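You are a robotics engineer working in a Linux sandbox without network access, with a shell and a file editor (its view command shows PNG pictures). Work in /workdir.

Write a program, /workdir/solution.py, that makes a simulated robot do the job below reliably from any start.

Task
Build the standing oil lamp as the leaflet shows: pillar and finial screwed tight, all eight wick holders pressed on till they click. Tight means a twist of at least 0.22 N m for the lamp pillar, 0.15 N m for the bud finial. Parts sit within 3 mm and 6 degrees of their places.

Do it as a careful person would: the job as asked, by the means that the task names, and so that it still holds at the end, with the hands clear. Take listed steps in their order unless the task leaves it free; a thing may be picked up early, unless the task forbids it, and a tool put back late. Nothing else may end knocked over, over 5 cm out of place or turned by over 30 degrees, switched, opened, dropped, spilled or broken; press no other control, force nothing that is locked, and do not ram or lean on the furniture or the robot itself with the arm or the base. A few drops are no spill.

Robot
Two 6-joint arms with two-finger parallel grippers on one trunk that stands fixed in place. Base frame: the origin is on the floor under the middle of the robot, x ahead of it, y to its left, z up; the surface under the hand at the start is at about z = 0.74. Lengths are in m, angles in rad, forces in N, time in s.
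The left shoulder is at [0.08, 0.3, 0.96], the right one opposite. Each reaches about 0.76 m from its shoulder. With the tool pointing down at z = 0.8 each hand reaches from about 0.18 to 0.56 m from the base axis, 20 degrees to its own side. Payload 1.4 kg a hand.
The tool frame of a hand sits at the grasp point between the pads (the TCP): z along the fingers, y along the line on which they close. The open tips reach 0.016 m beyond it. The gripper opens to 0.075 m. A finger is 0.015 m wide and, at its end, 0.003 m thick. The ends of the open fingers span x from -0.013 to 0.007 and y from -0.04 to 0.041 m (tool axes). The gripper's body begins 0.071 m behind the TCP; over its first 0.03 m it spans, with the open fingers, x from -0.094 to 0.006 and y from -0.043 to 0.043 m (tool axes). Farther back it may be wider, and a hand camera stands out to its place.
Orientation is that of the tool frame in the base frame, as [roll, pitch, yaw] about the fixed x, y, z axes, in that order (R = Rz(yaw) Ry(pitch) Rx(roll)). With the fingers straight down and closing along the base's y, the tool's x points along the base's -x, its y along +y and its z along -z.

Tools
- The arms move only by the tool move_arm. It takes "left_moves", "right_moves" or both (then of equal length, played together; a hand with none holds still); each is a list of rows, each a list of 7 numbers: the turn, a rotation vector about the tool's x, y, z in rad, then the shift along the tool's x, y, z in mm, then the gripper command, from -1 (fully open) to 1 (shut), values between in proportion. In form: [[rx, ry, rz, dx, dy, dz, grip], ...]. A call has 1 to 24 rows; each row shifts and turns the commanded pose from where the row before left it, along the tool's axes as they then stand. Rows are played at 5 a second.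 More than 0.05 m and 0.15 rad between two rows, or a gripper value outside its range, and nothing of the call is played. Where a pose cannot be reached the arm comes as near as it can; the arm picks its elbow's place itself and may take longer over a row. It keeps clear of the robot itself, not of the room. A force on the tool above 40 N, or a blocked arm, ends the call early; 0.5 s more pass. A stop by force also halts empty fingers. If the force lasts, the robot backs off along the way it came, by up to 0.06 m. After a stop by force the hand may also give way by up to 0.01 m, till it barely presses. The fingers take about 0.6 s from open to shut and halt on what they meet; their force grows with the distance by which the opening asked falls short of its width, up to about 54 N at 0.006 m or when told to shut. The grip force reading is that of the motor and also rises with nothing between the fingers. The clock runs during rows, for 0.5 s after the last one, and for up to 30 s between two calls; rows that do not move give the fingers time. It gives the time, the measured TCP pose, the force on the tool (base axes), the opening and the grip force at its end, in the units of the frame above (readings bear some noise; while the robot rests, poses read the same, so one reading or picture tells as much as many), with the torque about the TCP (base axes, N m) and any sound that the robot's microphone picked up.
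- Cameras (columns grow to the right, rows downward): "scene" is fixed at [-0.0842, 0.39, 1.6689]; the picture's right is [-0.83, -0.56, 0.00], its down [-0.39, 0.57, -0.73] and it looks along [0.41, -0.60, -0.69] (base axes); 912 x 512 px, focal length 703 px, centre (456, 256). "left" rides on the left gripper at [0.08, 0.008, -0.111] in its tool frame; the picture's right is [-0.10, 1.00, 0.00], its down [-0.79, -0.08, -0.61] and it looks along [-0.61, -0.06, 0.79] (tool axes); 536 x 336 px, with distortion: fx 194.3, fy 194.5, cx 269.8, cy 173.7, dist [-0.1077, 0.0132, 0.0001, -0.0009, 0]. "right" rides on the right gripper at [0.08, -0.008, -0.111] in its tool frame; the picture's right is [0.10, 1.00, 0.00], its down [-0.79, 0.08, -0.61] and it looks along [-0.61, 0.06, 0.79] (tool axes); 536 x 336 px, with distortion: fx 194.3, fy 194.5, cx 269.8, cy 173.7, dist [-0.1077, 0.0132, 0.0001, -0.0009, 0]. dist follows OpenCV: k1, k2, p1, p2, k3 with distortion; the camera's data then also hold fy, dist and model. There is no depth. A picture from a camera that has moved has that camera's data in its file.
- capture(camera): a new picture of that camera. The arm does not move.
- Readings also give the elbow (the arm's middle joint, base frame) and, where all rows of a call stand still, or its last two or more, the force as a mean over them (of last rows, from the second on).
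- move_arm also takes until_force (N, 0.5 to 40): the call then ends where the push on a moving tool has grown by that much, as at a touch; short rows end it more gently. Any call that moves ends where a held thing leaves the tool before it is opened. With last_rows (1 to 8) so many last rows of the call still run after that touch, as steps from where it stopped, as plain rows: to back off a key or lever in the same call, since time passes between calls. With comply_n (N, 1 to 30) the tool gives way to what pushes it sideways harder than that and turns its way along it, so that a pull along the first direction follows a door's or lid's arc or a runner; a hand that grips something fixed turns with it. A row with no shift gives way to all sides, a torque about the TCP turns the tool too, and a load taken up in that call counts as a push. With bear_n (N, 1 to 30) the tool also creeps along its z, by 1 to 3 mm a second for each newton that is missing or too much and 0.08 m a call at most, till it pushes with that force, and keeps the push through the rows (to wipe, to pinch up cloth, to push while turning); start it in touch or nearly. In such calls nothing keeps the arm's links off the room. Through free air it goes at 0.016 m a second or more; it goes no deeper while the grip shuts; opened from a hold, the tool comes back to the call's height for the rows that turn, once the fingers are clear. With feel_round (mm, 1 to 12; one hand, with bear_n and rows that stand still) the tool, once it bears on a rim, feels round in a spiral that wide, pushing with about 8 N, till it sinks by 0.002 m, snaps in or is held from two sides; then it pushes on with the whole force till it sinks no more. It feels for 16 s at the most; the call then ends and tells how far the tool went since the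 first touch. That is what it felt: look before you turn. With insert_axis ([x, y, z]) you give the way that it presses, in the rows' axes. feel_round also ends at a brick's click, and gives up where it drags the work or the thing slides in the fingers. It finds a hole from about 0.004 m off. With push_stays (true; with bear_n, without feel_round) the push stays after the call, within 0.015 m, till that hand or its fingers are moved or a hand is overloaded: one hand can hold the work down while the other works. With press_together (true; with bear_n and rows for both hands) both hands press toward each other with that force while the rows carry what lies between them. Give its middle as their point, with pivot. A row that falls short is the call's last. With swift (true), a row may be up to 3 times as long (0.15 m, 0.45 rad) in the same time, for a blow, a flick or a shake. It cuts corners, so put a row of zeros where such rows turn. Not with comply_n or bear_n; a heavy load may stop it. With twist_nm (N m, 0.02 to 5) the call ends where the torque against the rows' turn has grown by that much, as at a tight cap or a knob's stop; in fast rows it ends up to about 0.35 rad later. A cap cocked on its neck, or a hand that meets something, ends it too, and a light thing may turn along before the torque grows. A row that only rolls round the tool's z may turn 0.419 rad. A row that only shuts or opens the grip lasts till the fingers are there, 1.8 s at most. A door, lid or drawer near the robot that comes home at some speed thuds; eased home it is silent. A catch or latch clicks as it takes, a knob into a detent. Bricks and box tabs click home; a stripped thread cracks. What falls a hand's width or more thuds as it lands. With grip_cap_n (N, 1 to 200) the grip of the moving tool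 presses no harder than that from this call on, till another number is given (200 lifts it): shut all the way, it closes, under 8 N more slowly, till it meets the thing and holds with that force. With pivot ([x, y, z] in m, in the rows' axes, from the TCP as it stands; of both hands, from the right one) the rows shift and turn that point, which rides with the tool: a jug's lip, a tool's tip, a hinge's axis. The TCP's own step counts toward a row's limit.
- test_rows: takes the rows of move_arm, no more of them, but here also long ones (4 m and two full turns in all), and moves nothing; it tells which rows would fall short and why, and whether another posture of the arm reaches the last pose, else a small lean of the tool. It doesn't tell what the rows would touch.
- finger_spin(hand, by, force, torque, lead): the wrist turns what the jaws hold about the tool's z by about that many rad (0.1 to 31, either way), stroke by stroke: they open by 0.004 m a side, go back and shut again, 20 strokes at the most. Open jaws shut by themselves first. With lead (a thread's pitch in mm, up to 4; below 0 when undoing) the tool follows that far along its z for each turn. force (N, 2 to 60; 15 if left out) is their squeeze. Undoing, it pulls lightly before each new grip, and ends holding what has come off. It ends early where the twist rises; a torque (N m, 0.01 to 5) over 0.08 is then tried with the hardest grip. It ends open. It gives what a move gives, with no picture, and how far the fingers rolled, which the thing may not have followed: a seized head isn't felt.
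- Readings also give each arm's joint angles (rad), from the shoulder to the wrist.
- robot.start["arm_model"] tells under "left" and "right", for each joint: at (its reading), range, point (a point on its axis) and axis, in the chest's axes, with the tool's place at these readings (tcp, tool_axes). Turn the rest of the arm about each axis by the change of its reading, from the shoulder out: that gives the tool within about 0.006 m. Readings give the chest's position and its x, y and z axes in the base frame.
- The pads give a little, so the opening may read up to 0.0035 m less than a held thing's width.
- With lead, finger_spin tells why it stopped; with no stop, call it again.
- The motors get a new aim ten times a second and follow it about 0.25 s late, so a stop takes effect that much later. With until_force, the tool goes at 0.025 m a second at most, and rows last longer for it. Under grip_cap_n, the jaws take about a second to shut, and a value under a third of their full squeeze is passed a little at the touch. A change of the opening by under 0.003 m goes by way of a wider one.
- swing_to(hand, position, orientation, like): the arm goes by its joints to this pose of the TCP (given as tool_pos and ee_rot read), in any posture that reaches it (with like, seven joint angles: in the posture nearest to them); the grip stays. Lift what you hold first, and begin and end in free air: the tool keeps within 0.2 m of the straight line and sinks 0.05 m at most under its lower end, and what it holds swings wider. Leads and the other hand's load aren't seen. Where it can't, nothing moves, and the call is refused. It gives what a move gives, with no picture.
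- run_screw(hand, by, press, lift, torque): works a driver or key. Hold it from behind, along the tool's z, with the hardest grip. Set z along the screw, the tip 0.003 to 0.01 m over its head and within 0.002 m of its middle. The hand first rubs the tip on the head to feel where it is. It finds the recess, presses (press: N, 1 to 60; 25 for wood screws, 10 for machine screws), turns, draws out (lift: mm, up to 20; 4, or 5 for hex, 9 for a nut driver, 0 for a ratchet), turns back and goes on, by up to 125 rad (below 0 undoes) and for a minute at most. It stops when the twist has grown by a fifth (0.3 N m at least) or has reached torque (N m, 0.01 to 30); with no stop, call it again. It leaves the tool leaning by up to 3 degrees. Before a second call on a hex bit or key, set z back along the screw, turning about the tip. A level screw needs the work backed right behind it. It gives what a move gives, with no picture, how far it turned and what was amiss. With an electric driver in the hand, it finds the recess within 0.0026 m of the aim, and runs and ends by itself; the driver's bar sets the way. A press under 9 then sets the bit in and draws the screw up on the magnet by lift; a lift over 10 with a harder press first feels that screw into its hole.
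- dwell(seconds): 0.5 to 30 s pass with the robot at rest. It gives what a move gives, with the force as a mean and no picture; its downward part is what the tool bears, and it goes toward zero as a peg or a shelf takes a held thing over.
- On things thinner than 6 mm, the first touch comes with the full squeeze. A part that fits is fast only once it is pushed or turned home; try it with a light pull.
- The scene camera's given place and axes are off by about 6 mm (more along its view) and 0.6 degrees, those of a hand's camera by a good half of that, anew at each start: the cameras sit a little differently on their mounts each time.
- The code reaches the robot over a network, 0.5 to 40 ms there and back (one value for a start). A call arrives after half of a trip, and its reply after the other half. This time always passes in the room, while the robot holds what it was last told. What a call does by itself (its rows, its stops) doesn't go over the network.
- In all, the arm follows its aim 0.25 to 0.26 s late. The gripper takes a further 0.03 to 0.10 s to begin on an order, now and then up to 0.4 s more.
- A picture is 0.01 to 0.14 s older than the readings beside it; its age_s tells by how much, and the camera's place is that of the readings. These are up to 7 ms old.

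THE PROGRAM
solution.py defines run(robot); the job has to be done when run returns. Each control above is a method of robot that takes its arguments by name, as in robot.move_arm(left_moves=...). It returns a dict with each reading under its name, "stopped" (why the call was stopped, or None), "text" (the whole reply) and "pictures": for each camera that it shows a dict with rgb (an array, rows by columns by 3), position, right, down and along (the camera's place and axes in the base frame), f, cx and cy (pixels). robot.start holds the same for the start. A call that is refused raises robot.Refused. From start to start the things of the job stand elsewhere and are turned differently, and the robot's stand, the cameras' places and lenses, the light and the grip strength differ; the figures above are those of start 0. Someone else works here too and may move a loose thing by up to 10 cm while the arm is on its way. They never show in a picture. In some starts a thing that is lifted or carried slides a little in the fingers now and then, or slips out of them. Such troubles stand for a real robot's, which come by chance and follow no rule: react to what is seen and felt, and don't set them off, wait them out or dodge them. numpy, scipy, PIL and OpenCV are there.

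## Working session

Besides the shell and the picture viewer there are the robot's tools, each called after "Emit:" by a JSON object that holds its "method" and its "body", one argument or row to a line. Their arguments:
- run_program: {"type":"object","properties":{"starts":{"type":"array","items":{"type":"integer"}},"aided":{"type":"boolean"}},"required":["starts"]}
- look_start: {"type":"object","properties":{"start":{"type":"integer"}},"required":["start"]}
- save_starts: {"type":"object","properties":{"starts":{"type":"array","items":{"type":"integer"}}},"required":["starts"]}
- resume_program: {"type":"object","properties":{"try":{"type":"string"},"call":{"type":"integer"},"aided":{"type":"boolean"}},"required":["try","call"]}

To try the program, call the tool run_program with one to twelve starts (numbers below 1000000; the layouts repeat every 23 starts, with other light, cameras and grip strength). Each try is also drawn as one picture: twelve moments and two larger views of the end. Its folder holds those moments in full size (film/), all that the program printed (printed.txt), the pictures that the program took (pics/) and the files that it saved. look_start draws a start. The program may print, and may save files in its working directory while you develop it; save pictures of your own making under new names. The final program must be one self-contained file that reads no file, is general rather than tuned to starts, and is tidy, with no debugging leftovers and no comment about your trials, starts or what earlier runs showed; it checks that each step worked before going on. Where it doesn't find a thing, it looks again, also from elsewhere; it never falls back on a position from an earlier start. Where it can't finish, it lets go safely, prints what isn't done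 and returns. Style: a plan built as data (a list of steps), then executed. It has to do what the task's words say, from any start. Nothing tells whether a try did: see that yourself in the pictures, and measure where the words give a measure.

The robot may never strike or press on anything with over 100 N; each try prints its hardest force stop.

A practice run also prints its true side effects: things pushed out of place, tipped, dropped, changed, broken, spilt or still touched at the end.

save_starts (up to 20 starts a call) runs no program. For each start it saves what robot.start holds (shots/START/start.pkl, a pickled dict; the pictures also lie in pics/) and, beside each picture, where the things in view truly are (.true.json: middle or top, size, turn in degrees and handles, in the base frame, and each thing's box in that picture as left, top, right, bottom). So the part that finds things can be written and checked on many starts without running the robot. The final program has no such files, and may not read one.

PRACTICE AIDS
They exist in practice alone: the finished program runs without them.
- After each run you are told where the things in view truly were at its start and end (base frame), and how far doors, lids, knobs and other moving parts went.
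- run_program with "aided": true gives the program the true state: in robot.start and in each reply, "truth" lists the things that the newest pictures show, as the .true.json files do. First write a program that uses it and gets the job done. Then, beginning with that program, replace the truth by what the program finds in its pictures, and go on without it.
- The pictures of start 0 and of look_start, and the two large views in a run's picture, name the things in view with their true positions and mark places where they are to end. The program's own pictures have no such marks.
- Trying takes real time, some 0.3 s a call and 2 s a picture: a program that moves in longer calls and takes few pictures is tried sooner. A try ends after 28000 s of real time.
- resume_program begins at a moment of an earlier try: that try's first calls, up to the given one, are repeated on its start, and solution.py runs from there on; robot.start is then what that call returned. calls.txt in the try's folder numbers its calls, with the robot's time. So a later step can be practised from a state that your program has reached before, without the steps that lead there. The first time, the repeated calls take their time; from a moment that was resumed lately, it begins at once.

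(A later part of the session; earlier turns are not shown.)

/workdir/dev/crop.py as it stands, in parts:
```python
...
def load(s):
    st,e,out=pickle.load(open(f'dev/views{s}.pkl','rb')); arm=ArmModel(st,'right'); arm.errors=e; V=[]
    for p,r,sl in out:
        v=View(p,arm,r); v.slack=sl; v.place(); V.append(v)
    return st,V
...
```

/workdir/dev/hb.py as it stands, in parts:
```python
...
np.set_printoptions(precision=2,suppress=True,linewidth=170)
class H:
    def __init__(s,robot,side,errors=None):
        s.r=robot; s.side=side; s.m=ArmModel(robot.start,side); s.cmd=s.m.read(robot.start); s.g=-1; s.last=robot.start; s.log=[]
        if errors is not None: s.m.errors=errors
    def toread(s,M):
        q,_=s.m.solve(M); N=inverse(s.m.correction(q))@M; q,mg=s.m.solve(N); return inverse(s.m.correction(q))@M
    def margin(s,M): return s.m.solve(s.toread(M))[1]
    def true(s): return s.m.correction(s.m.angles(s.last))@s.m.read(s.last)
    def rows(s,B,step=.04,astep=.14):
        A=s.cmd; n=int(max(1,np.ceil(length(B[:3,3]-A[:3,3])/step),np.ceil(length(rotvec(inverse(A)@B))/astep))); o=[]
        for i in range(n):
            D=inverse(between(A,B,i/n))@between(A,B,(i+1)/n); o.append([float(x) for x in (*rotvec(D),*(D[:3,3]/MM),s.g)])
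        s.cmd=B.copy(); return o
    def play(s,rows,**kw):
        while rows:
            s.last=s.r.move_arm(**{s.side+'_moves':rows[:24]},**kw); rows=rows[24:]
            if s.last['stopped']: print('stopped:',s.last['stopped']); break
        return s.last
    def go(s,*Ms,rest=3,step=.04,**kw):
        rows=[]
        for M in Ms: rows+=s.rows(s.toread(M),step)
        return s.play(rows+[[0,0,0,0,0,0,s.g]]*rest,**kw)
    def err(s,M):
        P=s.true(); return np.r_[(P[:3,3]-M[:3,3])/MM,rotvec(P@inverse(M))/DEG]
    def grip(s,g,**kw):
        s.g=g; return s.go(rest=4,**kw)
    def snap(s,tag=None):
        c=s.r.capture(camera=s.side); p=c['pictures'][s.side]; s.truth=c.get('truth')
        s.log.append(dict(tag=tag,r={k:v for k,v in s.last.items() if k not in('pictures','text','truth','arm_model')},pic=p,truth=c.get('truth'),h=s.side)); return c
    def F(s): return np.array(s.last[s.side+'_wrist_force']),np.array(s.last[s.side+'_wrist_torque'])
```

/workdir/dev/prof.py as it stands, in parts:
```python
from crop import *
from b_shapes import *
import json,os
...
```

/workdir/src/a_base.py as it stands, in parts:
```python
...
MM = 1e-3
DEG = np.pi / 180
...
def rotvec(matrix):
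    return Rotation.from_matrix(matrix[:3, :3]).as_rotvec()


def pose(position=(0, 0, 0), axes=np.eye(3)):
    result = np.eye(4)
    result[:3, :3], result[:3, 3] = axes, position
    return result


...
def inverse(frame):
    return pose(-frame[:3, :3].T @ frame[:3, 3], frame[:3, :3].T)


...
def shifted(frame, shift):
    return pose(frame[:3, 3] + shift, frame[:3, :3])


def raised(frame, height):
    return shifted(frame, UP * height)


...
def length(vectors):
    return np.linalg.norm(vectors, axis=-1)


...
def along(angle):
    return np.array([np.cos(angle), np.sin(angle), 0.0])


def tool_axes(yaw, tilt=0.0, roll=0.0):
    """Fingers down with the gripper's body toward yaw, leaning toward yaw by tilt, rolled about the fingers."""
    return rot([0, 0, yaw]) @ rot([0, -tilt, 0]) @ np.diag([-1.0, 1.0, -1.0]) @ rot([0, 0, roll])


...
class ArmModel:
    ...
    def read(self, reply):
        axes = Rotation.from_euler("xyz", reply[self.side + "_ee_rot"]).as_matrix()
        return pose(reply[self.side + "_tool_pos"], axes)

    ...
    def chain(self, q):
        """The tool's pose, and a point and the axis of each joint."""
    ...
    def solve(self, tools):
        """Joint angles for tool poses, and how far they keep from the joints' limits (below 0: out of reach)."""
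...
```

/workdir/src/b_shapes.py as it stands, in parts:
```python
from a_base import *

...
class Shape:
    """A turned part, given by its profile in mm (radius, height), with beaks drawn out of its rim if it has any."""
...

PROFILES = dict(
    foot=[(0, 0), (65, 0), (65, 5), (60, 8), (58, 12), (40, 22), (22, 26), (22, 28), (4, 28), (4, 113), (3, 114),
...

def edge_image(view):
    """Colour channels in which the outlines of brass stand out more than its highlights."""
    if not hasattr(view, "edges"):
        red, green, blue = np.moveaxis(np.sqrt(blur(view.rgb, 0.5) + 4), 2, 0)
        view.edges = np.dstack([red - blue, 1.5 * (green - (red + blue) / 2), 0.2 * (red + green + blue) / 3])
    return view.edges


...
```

View /workdir/view/a.png

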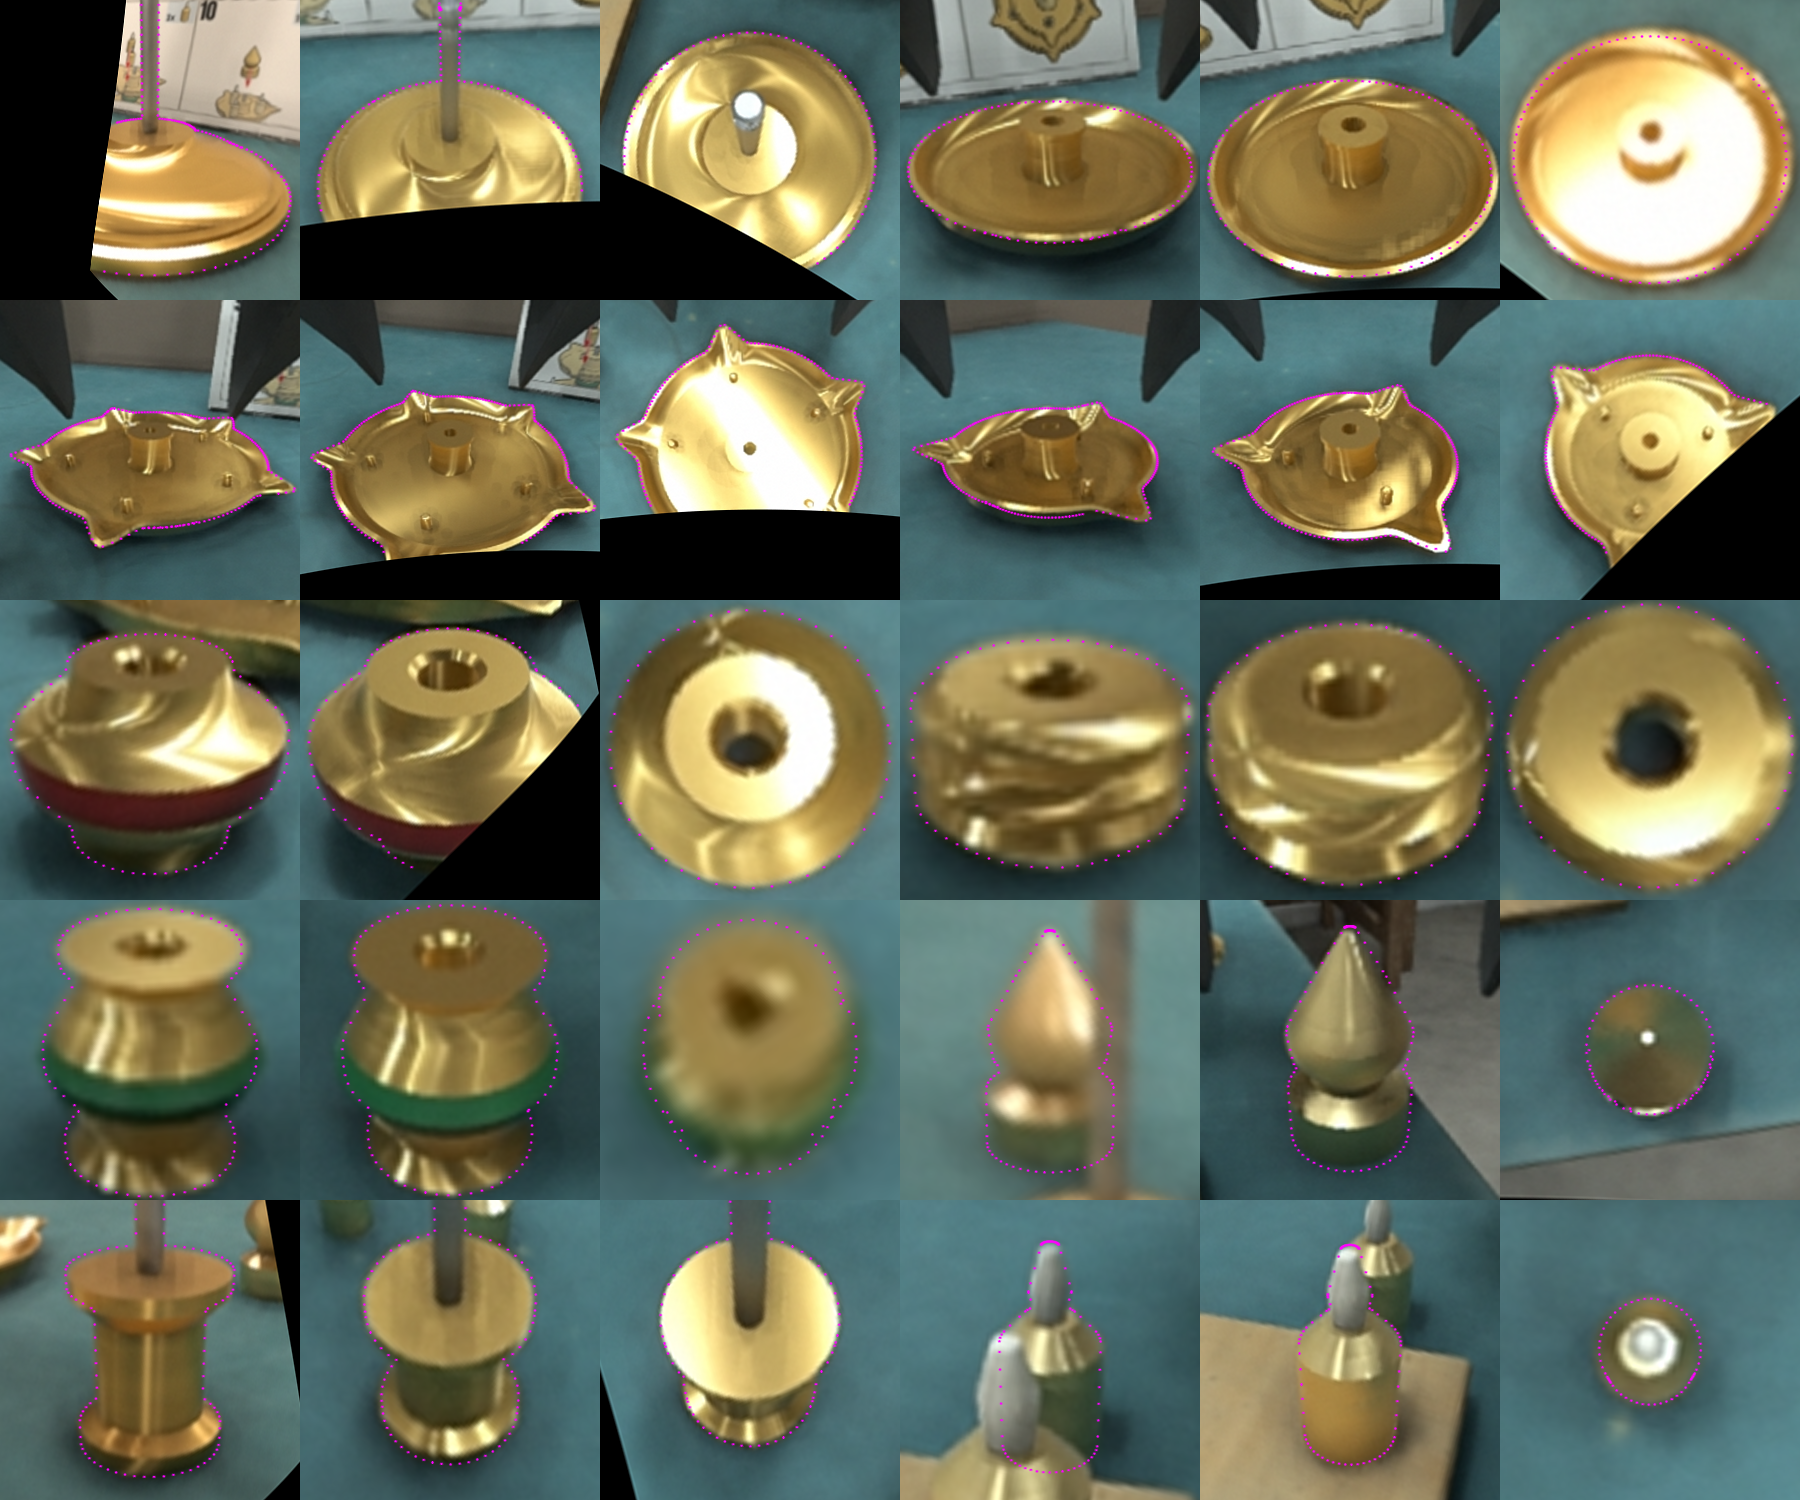

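```bash
cd /workdir; python3 - <<'E'
s=open('src/b_shapes.py').read()
i=s.index('PROFILES = dict('); j=s.index('def edge_image')
s=s[:i]+'''def dish_profile(rim, rim_height, hub, height):
    """Only a dish's bright lip counts as its outline: the wall below mirrors the table."""
    return [(0, rim_height - 1.6), (rim - 1, rim_height - 1.5), (rim, rim_height - 0.8), (rim - 0.7, rim_height),
            (rim - 9, 3), (hub, 3), (hub, height), (0, height)]


SHAPES = {shape.name: shape for shape in (
    Shape("foot", [(0, 2), (65.3, 2), (65.3, 7.2), (61.3, 11.6), (56, 14), (42, 21.5), (21.5, 28), (21.5, 32),
                   (3.7, 32), (3.9, 113), (3, 114), (0, 114)]),
    Shape("drip plate", dish_profile(53.4, 12.1, 12, 24)),
    Shape("knop", [(0, 0), (12.8, 0), (12.8, 3), (21.5, 14.7), (21.5, 19), (12.8, 27), (12.6, 30), (0, 30)]),
    Shape("ring", [(0, 0), (14.5, 0), (17.3, 2.7), (17.3, 15), (15, 17.6), (0, 17.6)]),
    Shape("pillar", [(0, 0), (16, 0), (16, 5), (11.8, 9), (11.8, 33), (17.2, 37), (17.2, 40.2), (2.9, 40.2), (3, 127),
                     (2, 128), (0, 128)]),
    Shape("five-beaked dish", dish_profile(63.4, 12.1, 11, 24), 5, (13.6, 10.9, 0.85, 1.05), (45, 3)),
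    Shape("baluster", [(0, 0), (12.4, 0), (12.4, 2), (8.5, 6.4), (15.4, 14.5), (15.4, 17.6), (9.2, 28), (12.4, 30),
                       (12.4, 32), (0, 32)]),
    Shape("three-beaked dish", dish_profile(45.1, 12.4, 11, 22), 3, (14.1, 15.9, 0.9, 1.35), (26, 3)),
    Shape("finial", [(0, 0), (13.4, 0), (13.4, 12.5), (7, 15.5), (12, 21), (12.9, 27), (7.1, 38.4), (1, 48), (0, 48)]),
    Shape("wick holder", [(0, 0), (6.85, 0), (6.85, 16.7), (3.8, 20.2), (1.9, 20.5), (2.8, 24.3), (1.1, 31), (0, 31)]))}


'''+s[j:]
open('src/b_shapes.py','w').write(s)
s=open('dev/hb.py').read()
s=s.replace("from a_base import *","from b_shapes import *")
s=s.replace('''            if s.last['stopped']: print('stopped:',s.last['stopped']); break
''','''            x=[k+': '+str(v) for k,v in s.last.items() if k not in s.r.start and 'mean' not in k and 'allow' not in k and 'so far' not in k]
            if x or s.last['stopped']: say('  !',s.last['stopped'],x)
            if s.last['stopped'] or any('reach' in k for k in x): s.cmd=s.m.read(s.last); break
''')
s=s.replace("class H:","""OUT=open('out.txt','a')
def say(*a): print(*a,file=OUT,flush=True)
def errs(st):
    e=pickle.load(open(f'/workdir/dev/errors{st}.pkl','rb')); e[20]-=.0017; return e
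class H:""")
s+='''    def dither(s,amp=np.array([.5,.5,.6,1.3,1.3,1.3]),seq=(1,1,-.8,-.8,.6,.6,-.45,-.45,.3,.3,-.15,-.15,0)):
        q=s.m.solve(s.cmd)[0]; C=s.cmd.copy(); F0=s.m.chain(q)[0]; rows=[]
        for a in seq: rows+=s.rows(s.m.chain(q+a*amp*DEG)[0]@inverse(F0)@C)
        s.play(rows+[[0,0,0,0,0,0,s.g]]*2)
    def dq(s): return (s.m.solve(s.m.read(s.last))[0]-s.m.solve(s.cmd)[0])/DEG
    def thing(s,name,near=None):
        s.snap(name); T=[t for t in s.truth if name in t['name']]
        if near is not None: T.sort(key=lambda t:length(np.array(t['centre'])-near))
        return T[0] if T else None
'''
open('dev/hb.py','w').write(s)
E
cat > solution.py <<'E'
import sys; sys.path.insert(0,'/workdir/dev')
from hb import *
def run(robot):
    h=H(robot,'right',errs(0)); rng=np.random.default_rng(0)
    for k in range(8):
        M=pose([rng.uniform(.27,.36),rng.uniform(-.42,-.2),rng.uniform(.9,.96)],tool_axes(rng.uniform(-1,1)))
        h.go(M); say('plain',h.err(M),h.dq())
        if k%4==1: h.dither(); say('  dither',h.err(M),h.dq())
        elif k%4==3: h.dither(np.array([.8,.8,1,1.5,1.5,1.5]),[(-1)**i*(1-i/16) for i in range(17)]); say('  dither2',h.err(M),h.dq())
        else:
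            for i in range(4):
                E=h.toread(M)@inverse(h.m.read(h.last)); h.play(h.rows(E@h.cmd)+[[0,0,0,0,0,0,-1]]*2); say('  corr',h.err(M),h.dq())
    M=pose([.33,-.35,.95],tool_axes(0)); h.go(M)
    for i in range(1,9): N=raised(M,-.004*i); h.go(N,rest=1); say('down',h.err(N),h.dq(),h.F()[0])
    for i in range(1,9): N=shifted(M,[0,.001*i,-.032]); h.go(N,rest=1); say('side',h.err(N),h.dq(),h.F()[0])
    say(h.go(raised(N,-.01),rest=0)['text'][:0],'norest',h.err(raised(N,-.01))); robot.dwell(seconds=2); h.go(rest=1); say('later',h.err(raised(N,-.01)))
    # foot
    M=pose([.44,-.35,.83],tool_axes(-.3)); h.go(raised(M,.08),M); say(h.F(),h.last['right_mean force'])
    h.grip(1); say('gap',h.last['right_finger_gap'],h.last['right_grip_force'],h.F())
    for i in range(1,5): h.go(raised(M,.01*i)); say('lift',h.err(raised(M,.01*i)),h.dq(),h.last['right_mean force'],h.thing('foot'))
    N=shifted(M,[-.0,-.01,.04]); h.go(N,raised(N,-.02)); say('lower',h.err(raised(N,-.02)),h.last['right_mean force'],h.thing('foot'))
    h.go(raised(N,-.04)); h.grip(-1); h.go(raised(N,.05)); say(h.thing('foot'))
    # self collision map
    h.go(pose([.3,-.3,.92],tool_axes(0))); res=[]
    for i in range(260):
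        az=rng.uniform(-1.2,1.6); r=rng.uniform(.1,.3); p=h.m.base+along(az)*r; p[2]=rng.uniform(.755,.9)
        M=pose(p,tool_axes(az+rng.uniform(-2,2),rng.choice([0,0,rng.uniform(-.5,.9)])))
        if h.m.solve(M)[1]<.05 or p[0]<.15: continue
        U=pose(np.r_[max(p[0],.28),p[1],max(p[2],.85)],M[:3,:3]); rows=[]
        for A,B in((h.cmd,U),(U,M)): D=inverse(A)@B; rows.append([float(x) for x in(*rotvec(D),*D[:3,3]/MM,-1)])
        t=robot.test_rows(right_moves=rows); res.append((M,t['text']))
    pickle.dump((robot.start,h.log,res),open('log.pkl','wb'))
E
```

```text
(no output)
```

Emit:
{"method": "run_program", "body": {
  "starts": [0],
  "aided": true
}}

```text
start 0: the program ran to its end; ended at 100 s after 264 calls; force stops 0; side effects: none; picture: runs/007_start0/film.png
truly, at the start (base frame, m): oil lamp foot middle [0.44, -0.35, 0.797], turned -81.0 degrees; drip plate middle [0.45, -0.505, 0.752], turned -90.0 degrees; pot-shaped knop middle [0.313, -0.215, 0.755], turned 178.0 degrees; ribbed ring middle [0.422, -0.014, 0.749], turned -72.0 degrees; five-beaked oil dish middle [0.428, -0.17, 0.752], turned -90.0 degrees; lamp baluster middle [0.548, -0.113, 0.756], turned -40.0 degrees; three-beaked oil dish middle [0.45, -0.67, 0.751], turned 86.0 degrees; lamp pillar middle [0.331, -0.573, 0.804], turned -10.0 degrees; bud finial middle [0.31, -0.681, 0.764], turned 163.0 degrees; wick holder middle [0.219, -0.263, 0.755], turned -85.0 degrees; wick holder middle [0.218, -0.563, 0.755], turned 172.0 degrees; wick holder middle [0.228, -0.158, 0.755], turned 114.0 degrees; wick holder middle [0.278, -0.638, 0.755], turned 111.0 degrees; wick holder middle [0.523, -0.165, 0.755], turned -111.0 degrees; wick holder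 middle [0.264, -0.117, 0.755], turned -75.0 degrees; wick holder middle [0.311, -0.167, 0.755], turned -170.0 degrees
truly, at the end (base frame, m): oil lamp foot middle [0.449, -0.36, 0.797], turned -82.0 degrees; drip plate middle [0.45, -0.505, 0.752], turned -90.0 degrees; pot-shaped knop middle [0.313, -0.215, 0.755], turned 178.0 degrees; ribbed ring middle [0.422, -0.014, 0.749], turned -72.0 degrees; five-beaked oil dish middle [0.428, -0.17, 0.752], turned -90.0 degrees; lamp baluster middle [0.548, -0.113, 0.756], turned -40.0 degrees; three-beaked oil dish middle [0.45, -0.67, 0.751], turned 86.0 degrees; lamp pillar middle [0.331, -0.573, 0.804], turned -10.0 degrees; bud finial middle [0.31, -0.681, 0.764], turned 163.0 degrees; wick holder middle [0.219, -0.263, 0.755], turned -85.0 degrees; wick holder middle [0.218, -0.563, 0.755], turned 172.0 degrees; wick holder middle [0.228, -0.158, 0.755], turned 114.0 degrees; wick holder middle [0.278, -0.638, 0.755], turned 111.0 degrees; wick holder middle [0.523, -0.165, 0.755], turned -111.0 degrees; wick holder middle [0.264, -0.117, 0.755], turned -75.0 degrees; wick holder middle [0.311, -0.167, 0.755], turned -170.0 degrees
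```

```bash
cd /workdir; d=$(ls -d runs/* | tail -1); cut -c1-330 $d/out.txt; python3 - <<E
import pickle,re,collections
st,log,res=pickle.load(open('$d/log.pkl','rb'))
print(collections.Counter(re.sub(r'[-0-9.]+','#',t)[:230] for M,t in res).most_common(12))
E
```

```text
plain [-1.75  0.49  1.95  0.19 -0.12  0.5 ] [-0.08 -0.52  0.2   0.25 -0.2  -0.58]
  corr [ 0.55  0.73 -0.88  0.23  0.41 -0.01] [ 0.02 -0.   -0.15  0.53 -0.28 -0.47]
  corr [ 0.37  0.53 -1.13  0.08  0.12 -0.02] [ 0.1   0.21 -0.12  0.41 -0.3  -0.37]
  corr [ 0.26 -0.18 -0.93  0.03  0.09 -0.13] [ 0.06  0.38 -0.09  0.29 -0.28 -0.28]
  corr [ 0.23  0.11 -0.22  0.01  0.01 -0.14] [ 0.07  0.41 -0.07  0.24 -0.27 -0.13]
plain [ 0.5  -0.68  0.97  0.03 -0.4  -0.67] [-0.17 -0.33  0.15 -0.22  0.09  0.5 ]
  dither [ 0.14 -0.12  0.15 -0.02  0.01 -0.16] [-0.04  0.01 -0.05  0.05  0.03  0.12]
plain [ 1.27  0.54 -0.6   0.06  0.01  0.74] [ 0.07  0.38 -0.29 -0.12 -0.04 -0.67]
  corr [ 0.12 -0.02  0.15  0.1  -0.2  -0.35] [-0.    0.14 -0.06 -0.33 -0.09 -0.4 ]
  corr [-0.77  0.58  0.39  0.02  0.16 -0.11] [ 0.09  0.09 -0.07 -0.12 -0.12 -0.19]
  corr [-0.07  0.29  0.41  0.03  0.16 -0.23] [ 0.1   0.15 -0.22  0.11 -0.16  0.04]
  corr [ 0.25 -0.42  0.32  0.04  0.04 -0.35] [-0.04  0.13 -0.26  0.19 -0.18  0.25]
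plain [ 2.38  0.54 -1.49 -0.12 -0.11 -0.73] [ 0.16  0.27 -0.05 -0.38  0.08  0.89]
  dither2 [ 0.69 -0.05  0.29 -0.24 -0.03 -0.05] [ 0.11 -0.01 -0.08 -0.05  0.23  0.16]
plain [-1.97  0.26  0.61 -0.06  0.69 -0.44] [ 0.    0.15 -0.21  0.74  0.09  0.45]
  corr [ 1.16 -0.28 -0.42 -0.02 -0.02  0.  ] [-0.04  0.36 -0.4   0.66  0.13  0.4 ]
  corr [-0.3   0.42 -1.05 -0.07  0.04  0.12] [ 0.07  0.35 -0.12  0.42  0.21  0.39]
  corr [-0.33  0.13 -0.94 -0.07  0.04  0.12] [0.13 0.33 0.13 0.21 0.29 0.34]
  corr [ 1.03 -0.29  0.29 -0.01 -0.26 -0.06] [0.08 0.27 0.1  0.02 0.31 0.34]
plain [ 0.9  -0.88  0.43 -0.1   0.16 -0.57] [-0.12  0.37 -0.46  0.19  0.16  0.45]
  dither [ 0.77  0.04 -0.35  0.06  0.09  0.12] [ 0.04  0.23 -0.14  0.   -0.02 -0.08]
plain [ 0.16  1.71 -0.19  0.1  -0.13 -0.7 ] [ 0.2  -0.01  0.03 -0.17 -0.09  0.9 ]
  corr [ 0.79  0.41 -0.36  0.04 -0.14  0.39] [ 0.29 -0.04  0.12 -0.39 -0.11  0.6 ]
  corr [ 0.02 -0.72  0.22  0.07 -0.01  0.1 ] [ 0.11 -0.09  0.12 -0.37 -0.16  0.33]
  corr [ 0.03  0.12 -0.31  0.01  0.1   0.21] [ 0.14 -0.05  0.15 -0.36 -0.16  0.15]
  corr [0.01 0.39 0.59 0.   0.1  0.32] [ 0.23 -0.04  0.02 -0.15 -0.15 -0.08]
plain [-1.65  0.94  0.82  0.09  0.37  0.39] [ 0.17 -0.05 -0.06  0.46 -0.09 -0.22]
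  dither2 [-0.28 -0.55  0.1  -0.07  0.19 -0.01] [-0.07  0.08 -0.08  0.18  0.08 -0.06]
down [-0.67 -0.23  0.44  0.03  0.36 -0.57] [-0.13  0.17 -0.25  0.42  0.04  0.45] [-0.1 -0.6  0.9]
down [-0.05 -0.64  0.26  0.03  0.36 -0.68] [-0.2   0.32 -0.39  0.41  0.04  0.49] [-1.  -0.4  0.7]
down [-0.66 -0.32  0.66 -0.03  0.47 -0.57] [-0.11  0.26 -0.39  0.58  0.11  0.47] [0.1 0.  0.3]
down [-0.13 -0.19  0.7  -0.03  0.36 -0.57] [-0.08  0.26 -0.42  0.49  0.1   0.49] [ 0.9 -0.5  0.6]
down [-0.61 -0.6   1.19 -0.03  0.35 -0.63] [-0.17  0.15 -0.39  0.58  0.1   0.46] [0.  0.1 0.7]
down [-0.7  -0.78  0.89 -0.02  0.35 -0.57] [-0.2   0.14 -0.32  0.51  0.1   0.38] [-0.5  0.4  0.5]
down [ 0.1  -0.56  1.54 -0.03  0.35 -0.57] [-0.14  0.27 -0.63  0.69  0.1   0.43] [0.2 0.3 1.2]
down [-0.58 -0.18  0.93 -0.03  0.35 -0.57] [-0.09  0.14 -0.33  0.52  0.1   0.48] [-0.3 -0.9  1.5]
side [-0.56 -0.64  0.43  0.03  0.35 -0.46] [-0.18  0.18 -0.27  0.42  0.05  0.28] [-0.4 -0.7  0.7]
side [-0.25 -0.4   0.64 -0.04  0.35 -0.17] [-0.06  0.22 -0.36  0.47  0.1   0.11] [-0.4 -0.1  0.7]
side [-0.74 -0.56  0.41 -0.03  0.35 -0.06] [-0.09  0.13 -0.2   0.4   0.1  -0.03] [-0.1 -0.1  0.7]
side [-0.74 -1.56  0.31 -0.03  0.35 -0.06] [-0.26  0.17 -0.22  0.38  0.11 -0.2 ] [ 0.4 -0.4  0.6]
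side [-0.66 -1.03  0.61 -0.04  0.35  0.23] [-0.12  0.15 -0.27  0.45  0.11 -0.35] [-0.1 -0.9  0.1]
side [-0.19 -0.97  0.32 -0.02  0.35  0.23] [-0.11  0.25 -0.33  0.41  0.1  -0.34] [-2.  -0.5 -1.2]
side [-0.5  -1.37  0.5  -0.03  0.35  0.35] [-0.17  0.19 -0.3   0.44  0.1  -0.51] [ 1.8 -0.3  0.3]
side [ 0.1  -1.11  0.43 -0.02  0.35  0.35] [-0.12  0.32 -0.43  0.45  0.09 -0.46] [-0.5 -0.3 -0.7]
 norest [-1.51 -1.12  2.08  0.    0.63  0.23]
later [-0.89 -1.43  1.13 -0.01  0.46  0.23]
(array([-0.7,  0.6,  0.1]), array([0.03, 0.03, 0.03])) [-0.6, 0.4, 0.83]
gap 0.0076 53.8 (array([-5.1,  1.2,  0.7]), array([-0.09, -0.36,  0.  ]))
lift [-1.04 -1.61 -7.66 -0.04  0.31  0.66] [-0.14  0.68  0.69 -1.09  0.1  -0.8 ] [-7.76, 1.7, -13.62] {'name': 'oil lamp foot', 'centre': [0.44, -0.35, 0.797], 'size': [0.13, 0.13, 0.114], 'yaw': -81.0, 'tilt': 0, 'foot_top_z': [0.74, 0.854]}
lift [  7.33  -3.21 -12.75  -0.35  -1.27   0.64] [-0.16  1.31  0.51 -3.16  0.15 -0.8 ] [-2.59, 0.29, -19.46] {'name': 'oil lamp foot', 'centre': [0.45, -0.352, 0.801], 'size': [0.13, 0.13, 0.114], 'yaw': -81.0, 'tilt': 2, 'foot_top_z': [0.742, 0.86]}
lift [  7.59  -2.85 -16.01  -0.34  -0.97   0.64] [-0.1   1.8   0.47 -3.3   0.2  -0.74] [0.69, -0.22, -20.85] {'name': 'oil lamp foot', 'centre': [0.449, -0.352, 0.807], 'size': [0.13, 0.13, 0.114], 'yaw': -81.0, 'tilt': 1, 'foot_top_z': [0.748, 0.865]}
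lift [  7.42  -2.57 -15.75  -0.34  -0.97   0.64] [-0.06  1.65  0.66 -3.34  0.2  -0.71] [0.14, -0.01, -20.29] {'name': 'oil lamp foot', 'centre': [0.449, -0.352, 0.817], 'size': [0.13, 0.13, 0.114], 'yaw': -81.0, 'tilt': 1, 'foot_top_z': [0.758, 0.876]}
lower [ 7.59 -1.75 -8.16 -0.54 -1.3  -0.39] [-0.03, 0.12, -16.81] {'name': 'oil lamp foot', 'centre': [0.45, -0.36, 0.806], 'size': [0.13, 0.13, 0.114], 'yaw': -82.0, 'tilt': 2, 'foot_top_z': [0.747, 0.866]}
{'name': 'oil lamp foot', 'centre': [0.449, -0.36, 0.797], 'size': [0.13, 0.13, 0.114], 'yaw': -82.0, 'tilt': 0, 'foot_top_z': [0.74, 0.854]}
[('every row is in reach', 130), ("right hand would fall short: row # (row #: the arm would meet the robot's body; short by # m and # rad; no clear posture reaches the last pose from here)", 41), ("right hand would fall short: row # (row #: the arm would meet the robot's body; short by # m and # rad; no clear posture reaches the last pose from here; it does with the tool turned by [#, #, #] rad about the base axes)", 27), ('right hand would fall short: row #, # (row #: joint # at its end (# is at the shoulder); short by # m and # rad; no clear posture reaches the last pose from here)', 1)]
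```

```bash
cd /workdir; ls; ls src dev runs view | head -120; wc -l src/* dev/*.py
```

```text
dev
pics
runs
shots
solution.py
src
start0
view
dev:
__pycache__
crop.py
errors0.pkl
errors8.pkl
fit1.py
hb.py
kin.py
lay.py
mkviews.py
objs.pkl
pose_baluster.pkl
pose_drip.pkl
pose_finial.pkl
pose_five.pkl
pose_foot.pkl
pose_holder.pkl
pose_knop.pkl
pose_pillar.pkl
pose_ring.pkl
pose_three.pkl
prof.py
prof2.py
prof3.py
prof4.py
rb.py
sfm.py
t1.py
t2.py
t3.py
t4.py
t5.py
t6.py
tab.py
views0.pkl
views8.pkl

runs:
002_start1
004_start0
005_start0
005_start8
006_start0
006_start8
007_start0

src:
__pycache__
a_base.py
b_shapes.py

view:
a.png
all0.png
all1.png
lay.png
leaf1.png
mask.png
p_baluster.png
p_drip.png
p_finial.png
p_five.png
p_foot.png
p_holder.png
p_knop.png
p_pillar.png
p_ring.png
p_three.png
      0 src/__pycache__
    391 src/a_base.py
    147 src/b_shapes.py
     28 dev/crop.py
     40 dev/fit1.py
     49 dev/hb.py
     48 dev/kin.py
     17 dev/lay.py
     12 dev/mkviews.py
     26 dev/prof.py
     10 dev/prof2.py
     13 dev/prof3.py
     53 dev/prof4.py
     19 dev/rb.py
     64 dev/sfm.py
     22 dev/t1.py
     11 dev/t2.py
     30 dev/t3.py
     13 dev/t4.py
     19 dev/t5.py
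     13 dev/t6.py
     15 dev/tab.py
   1040 totalwc: src/__pycache__: Is a directory
```

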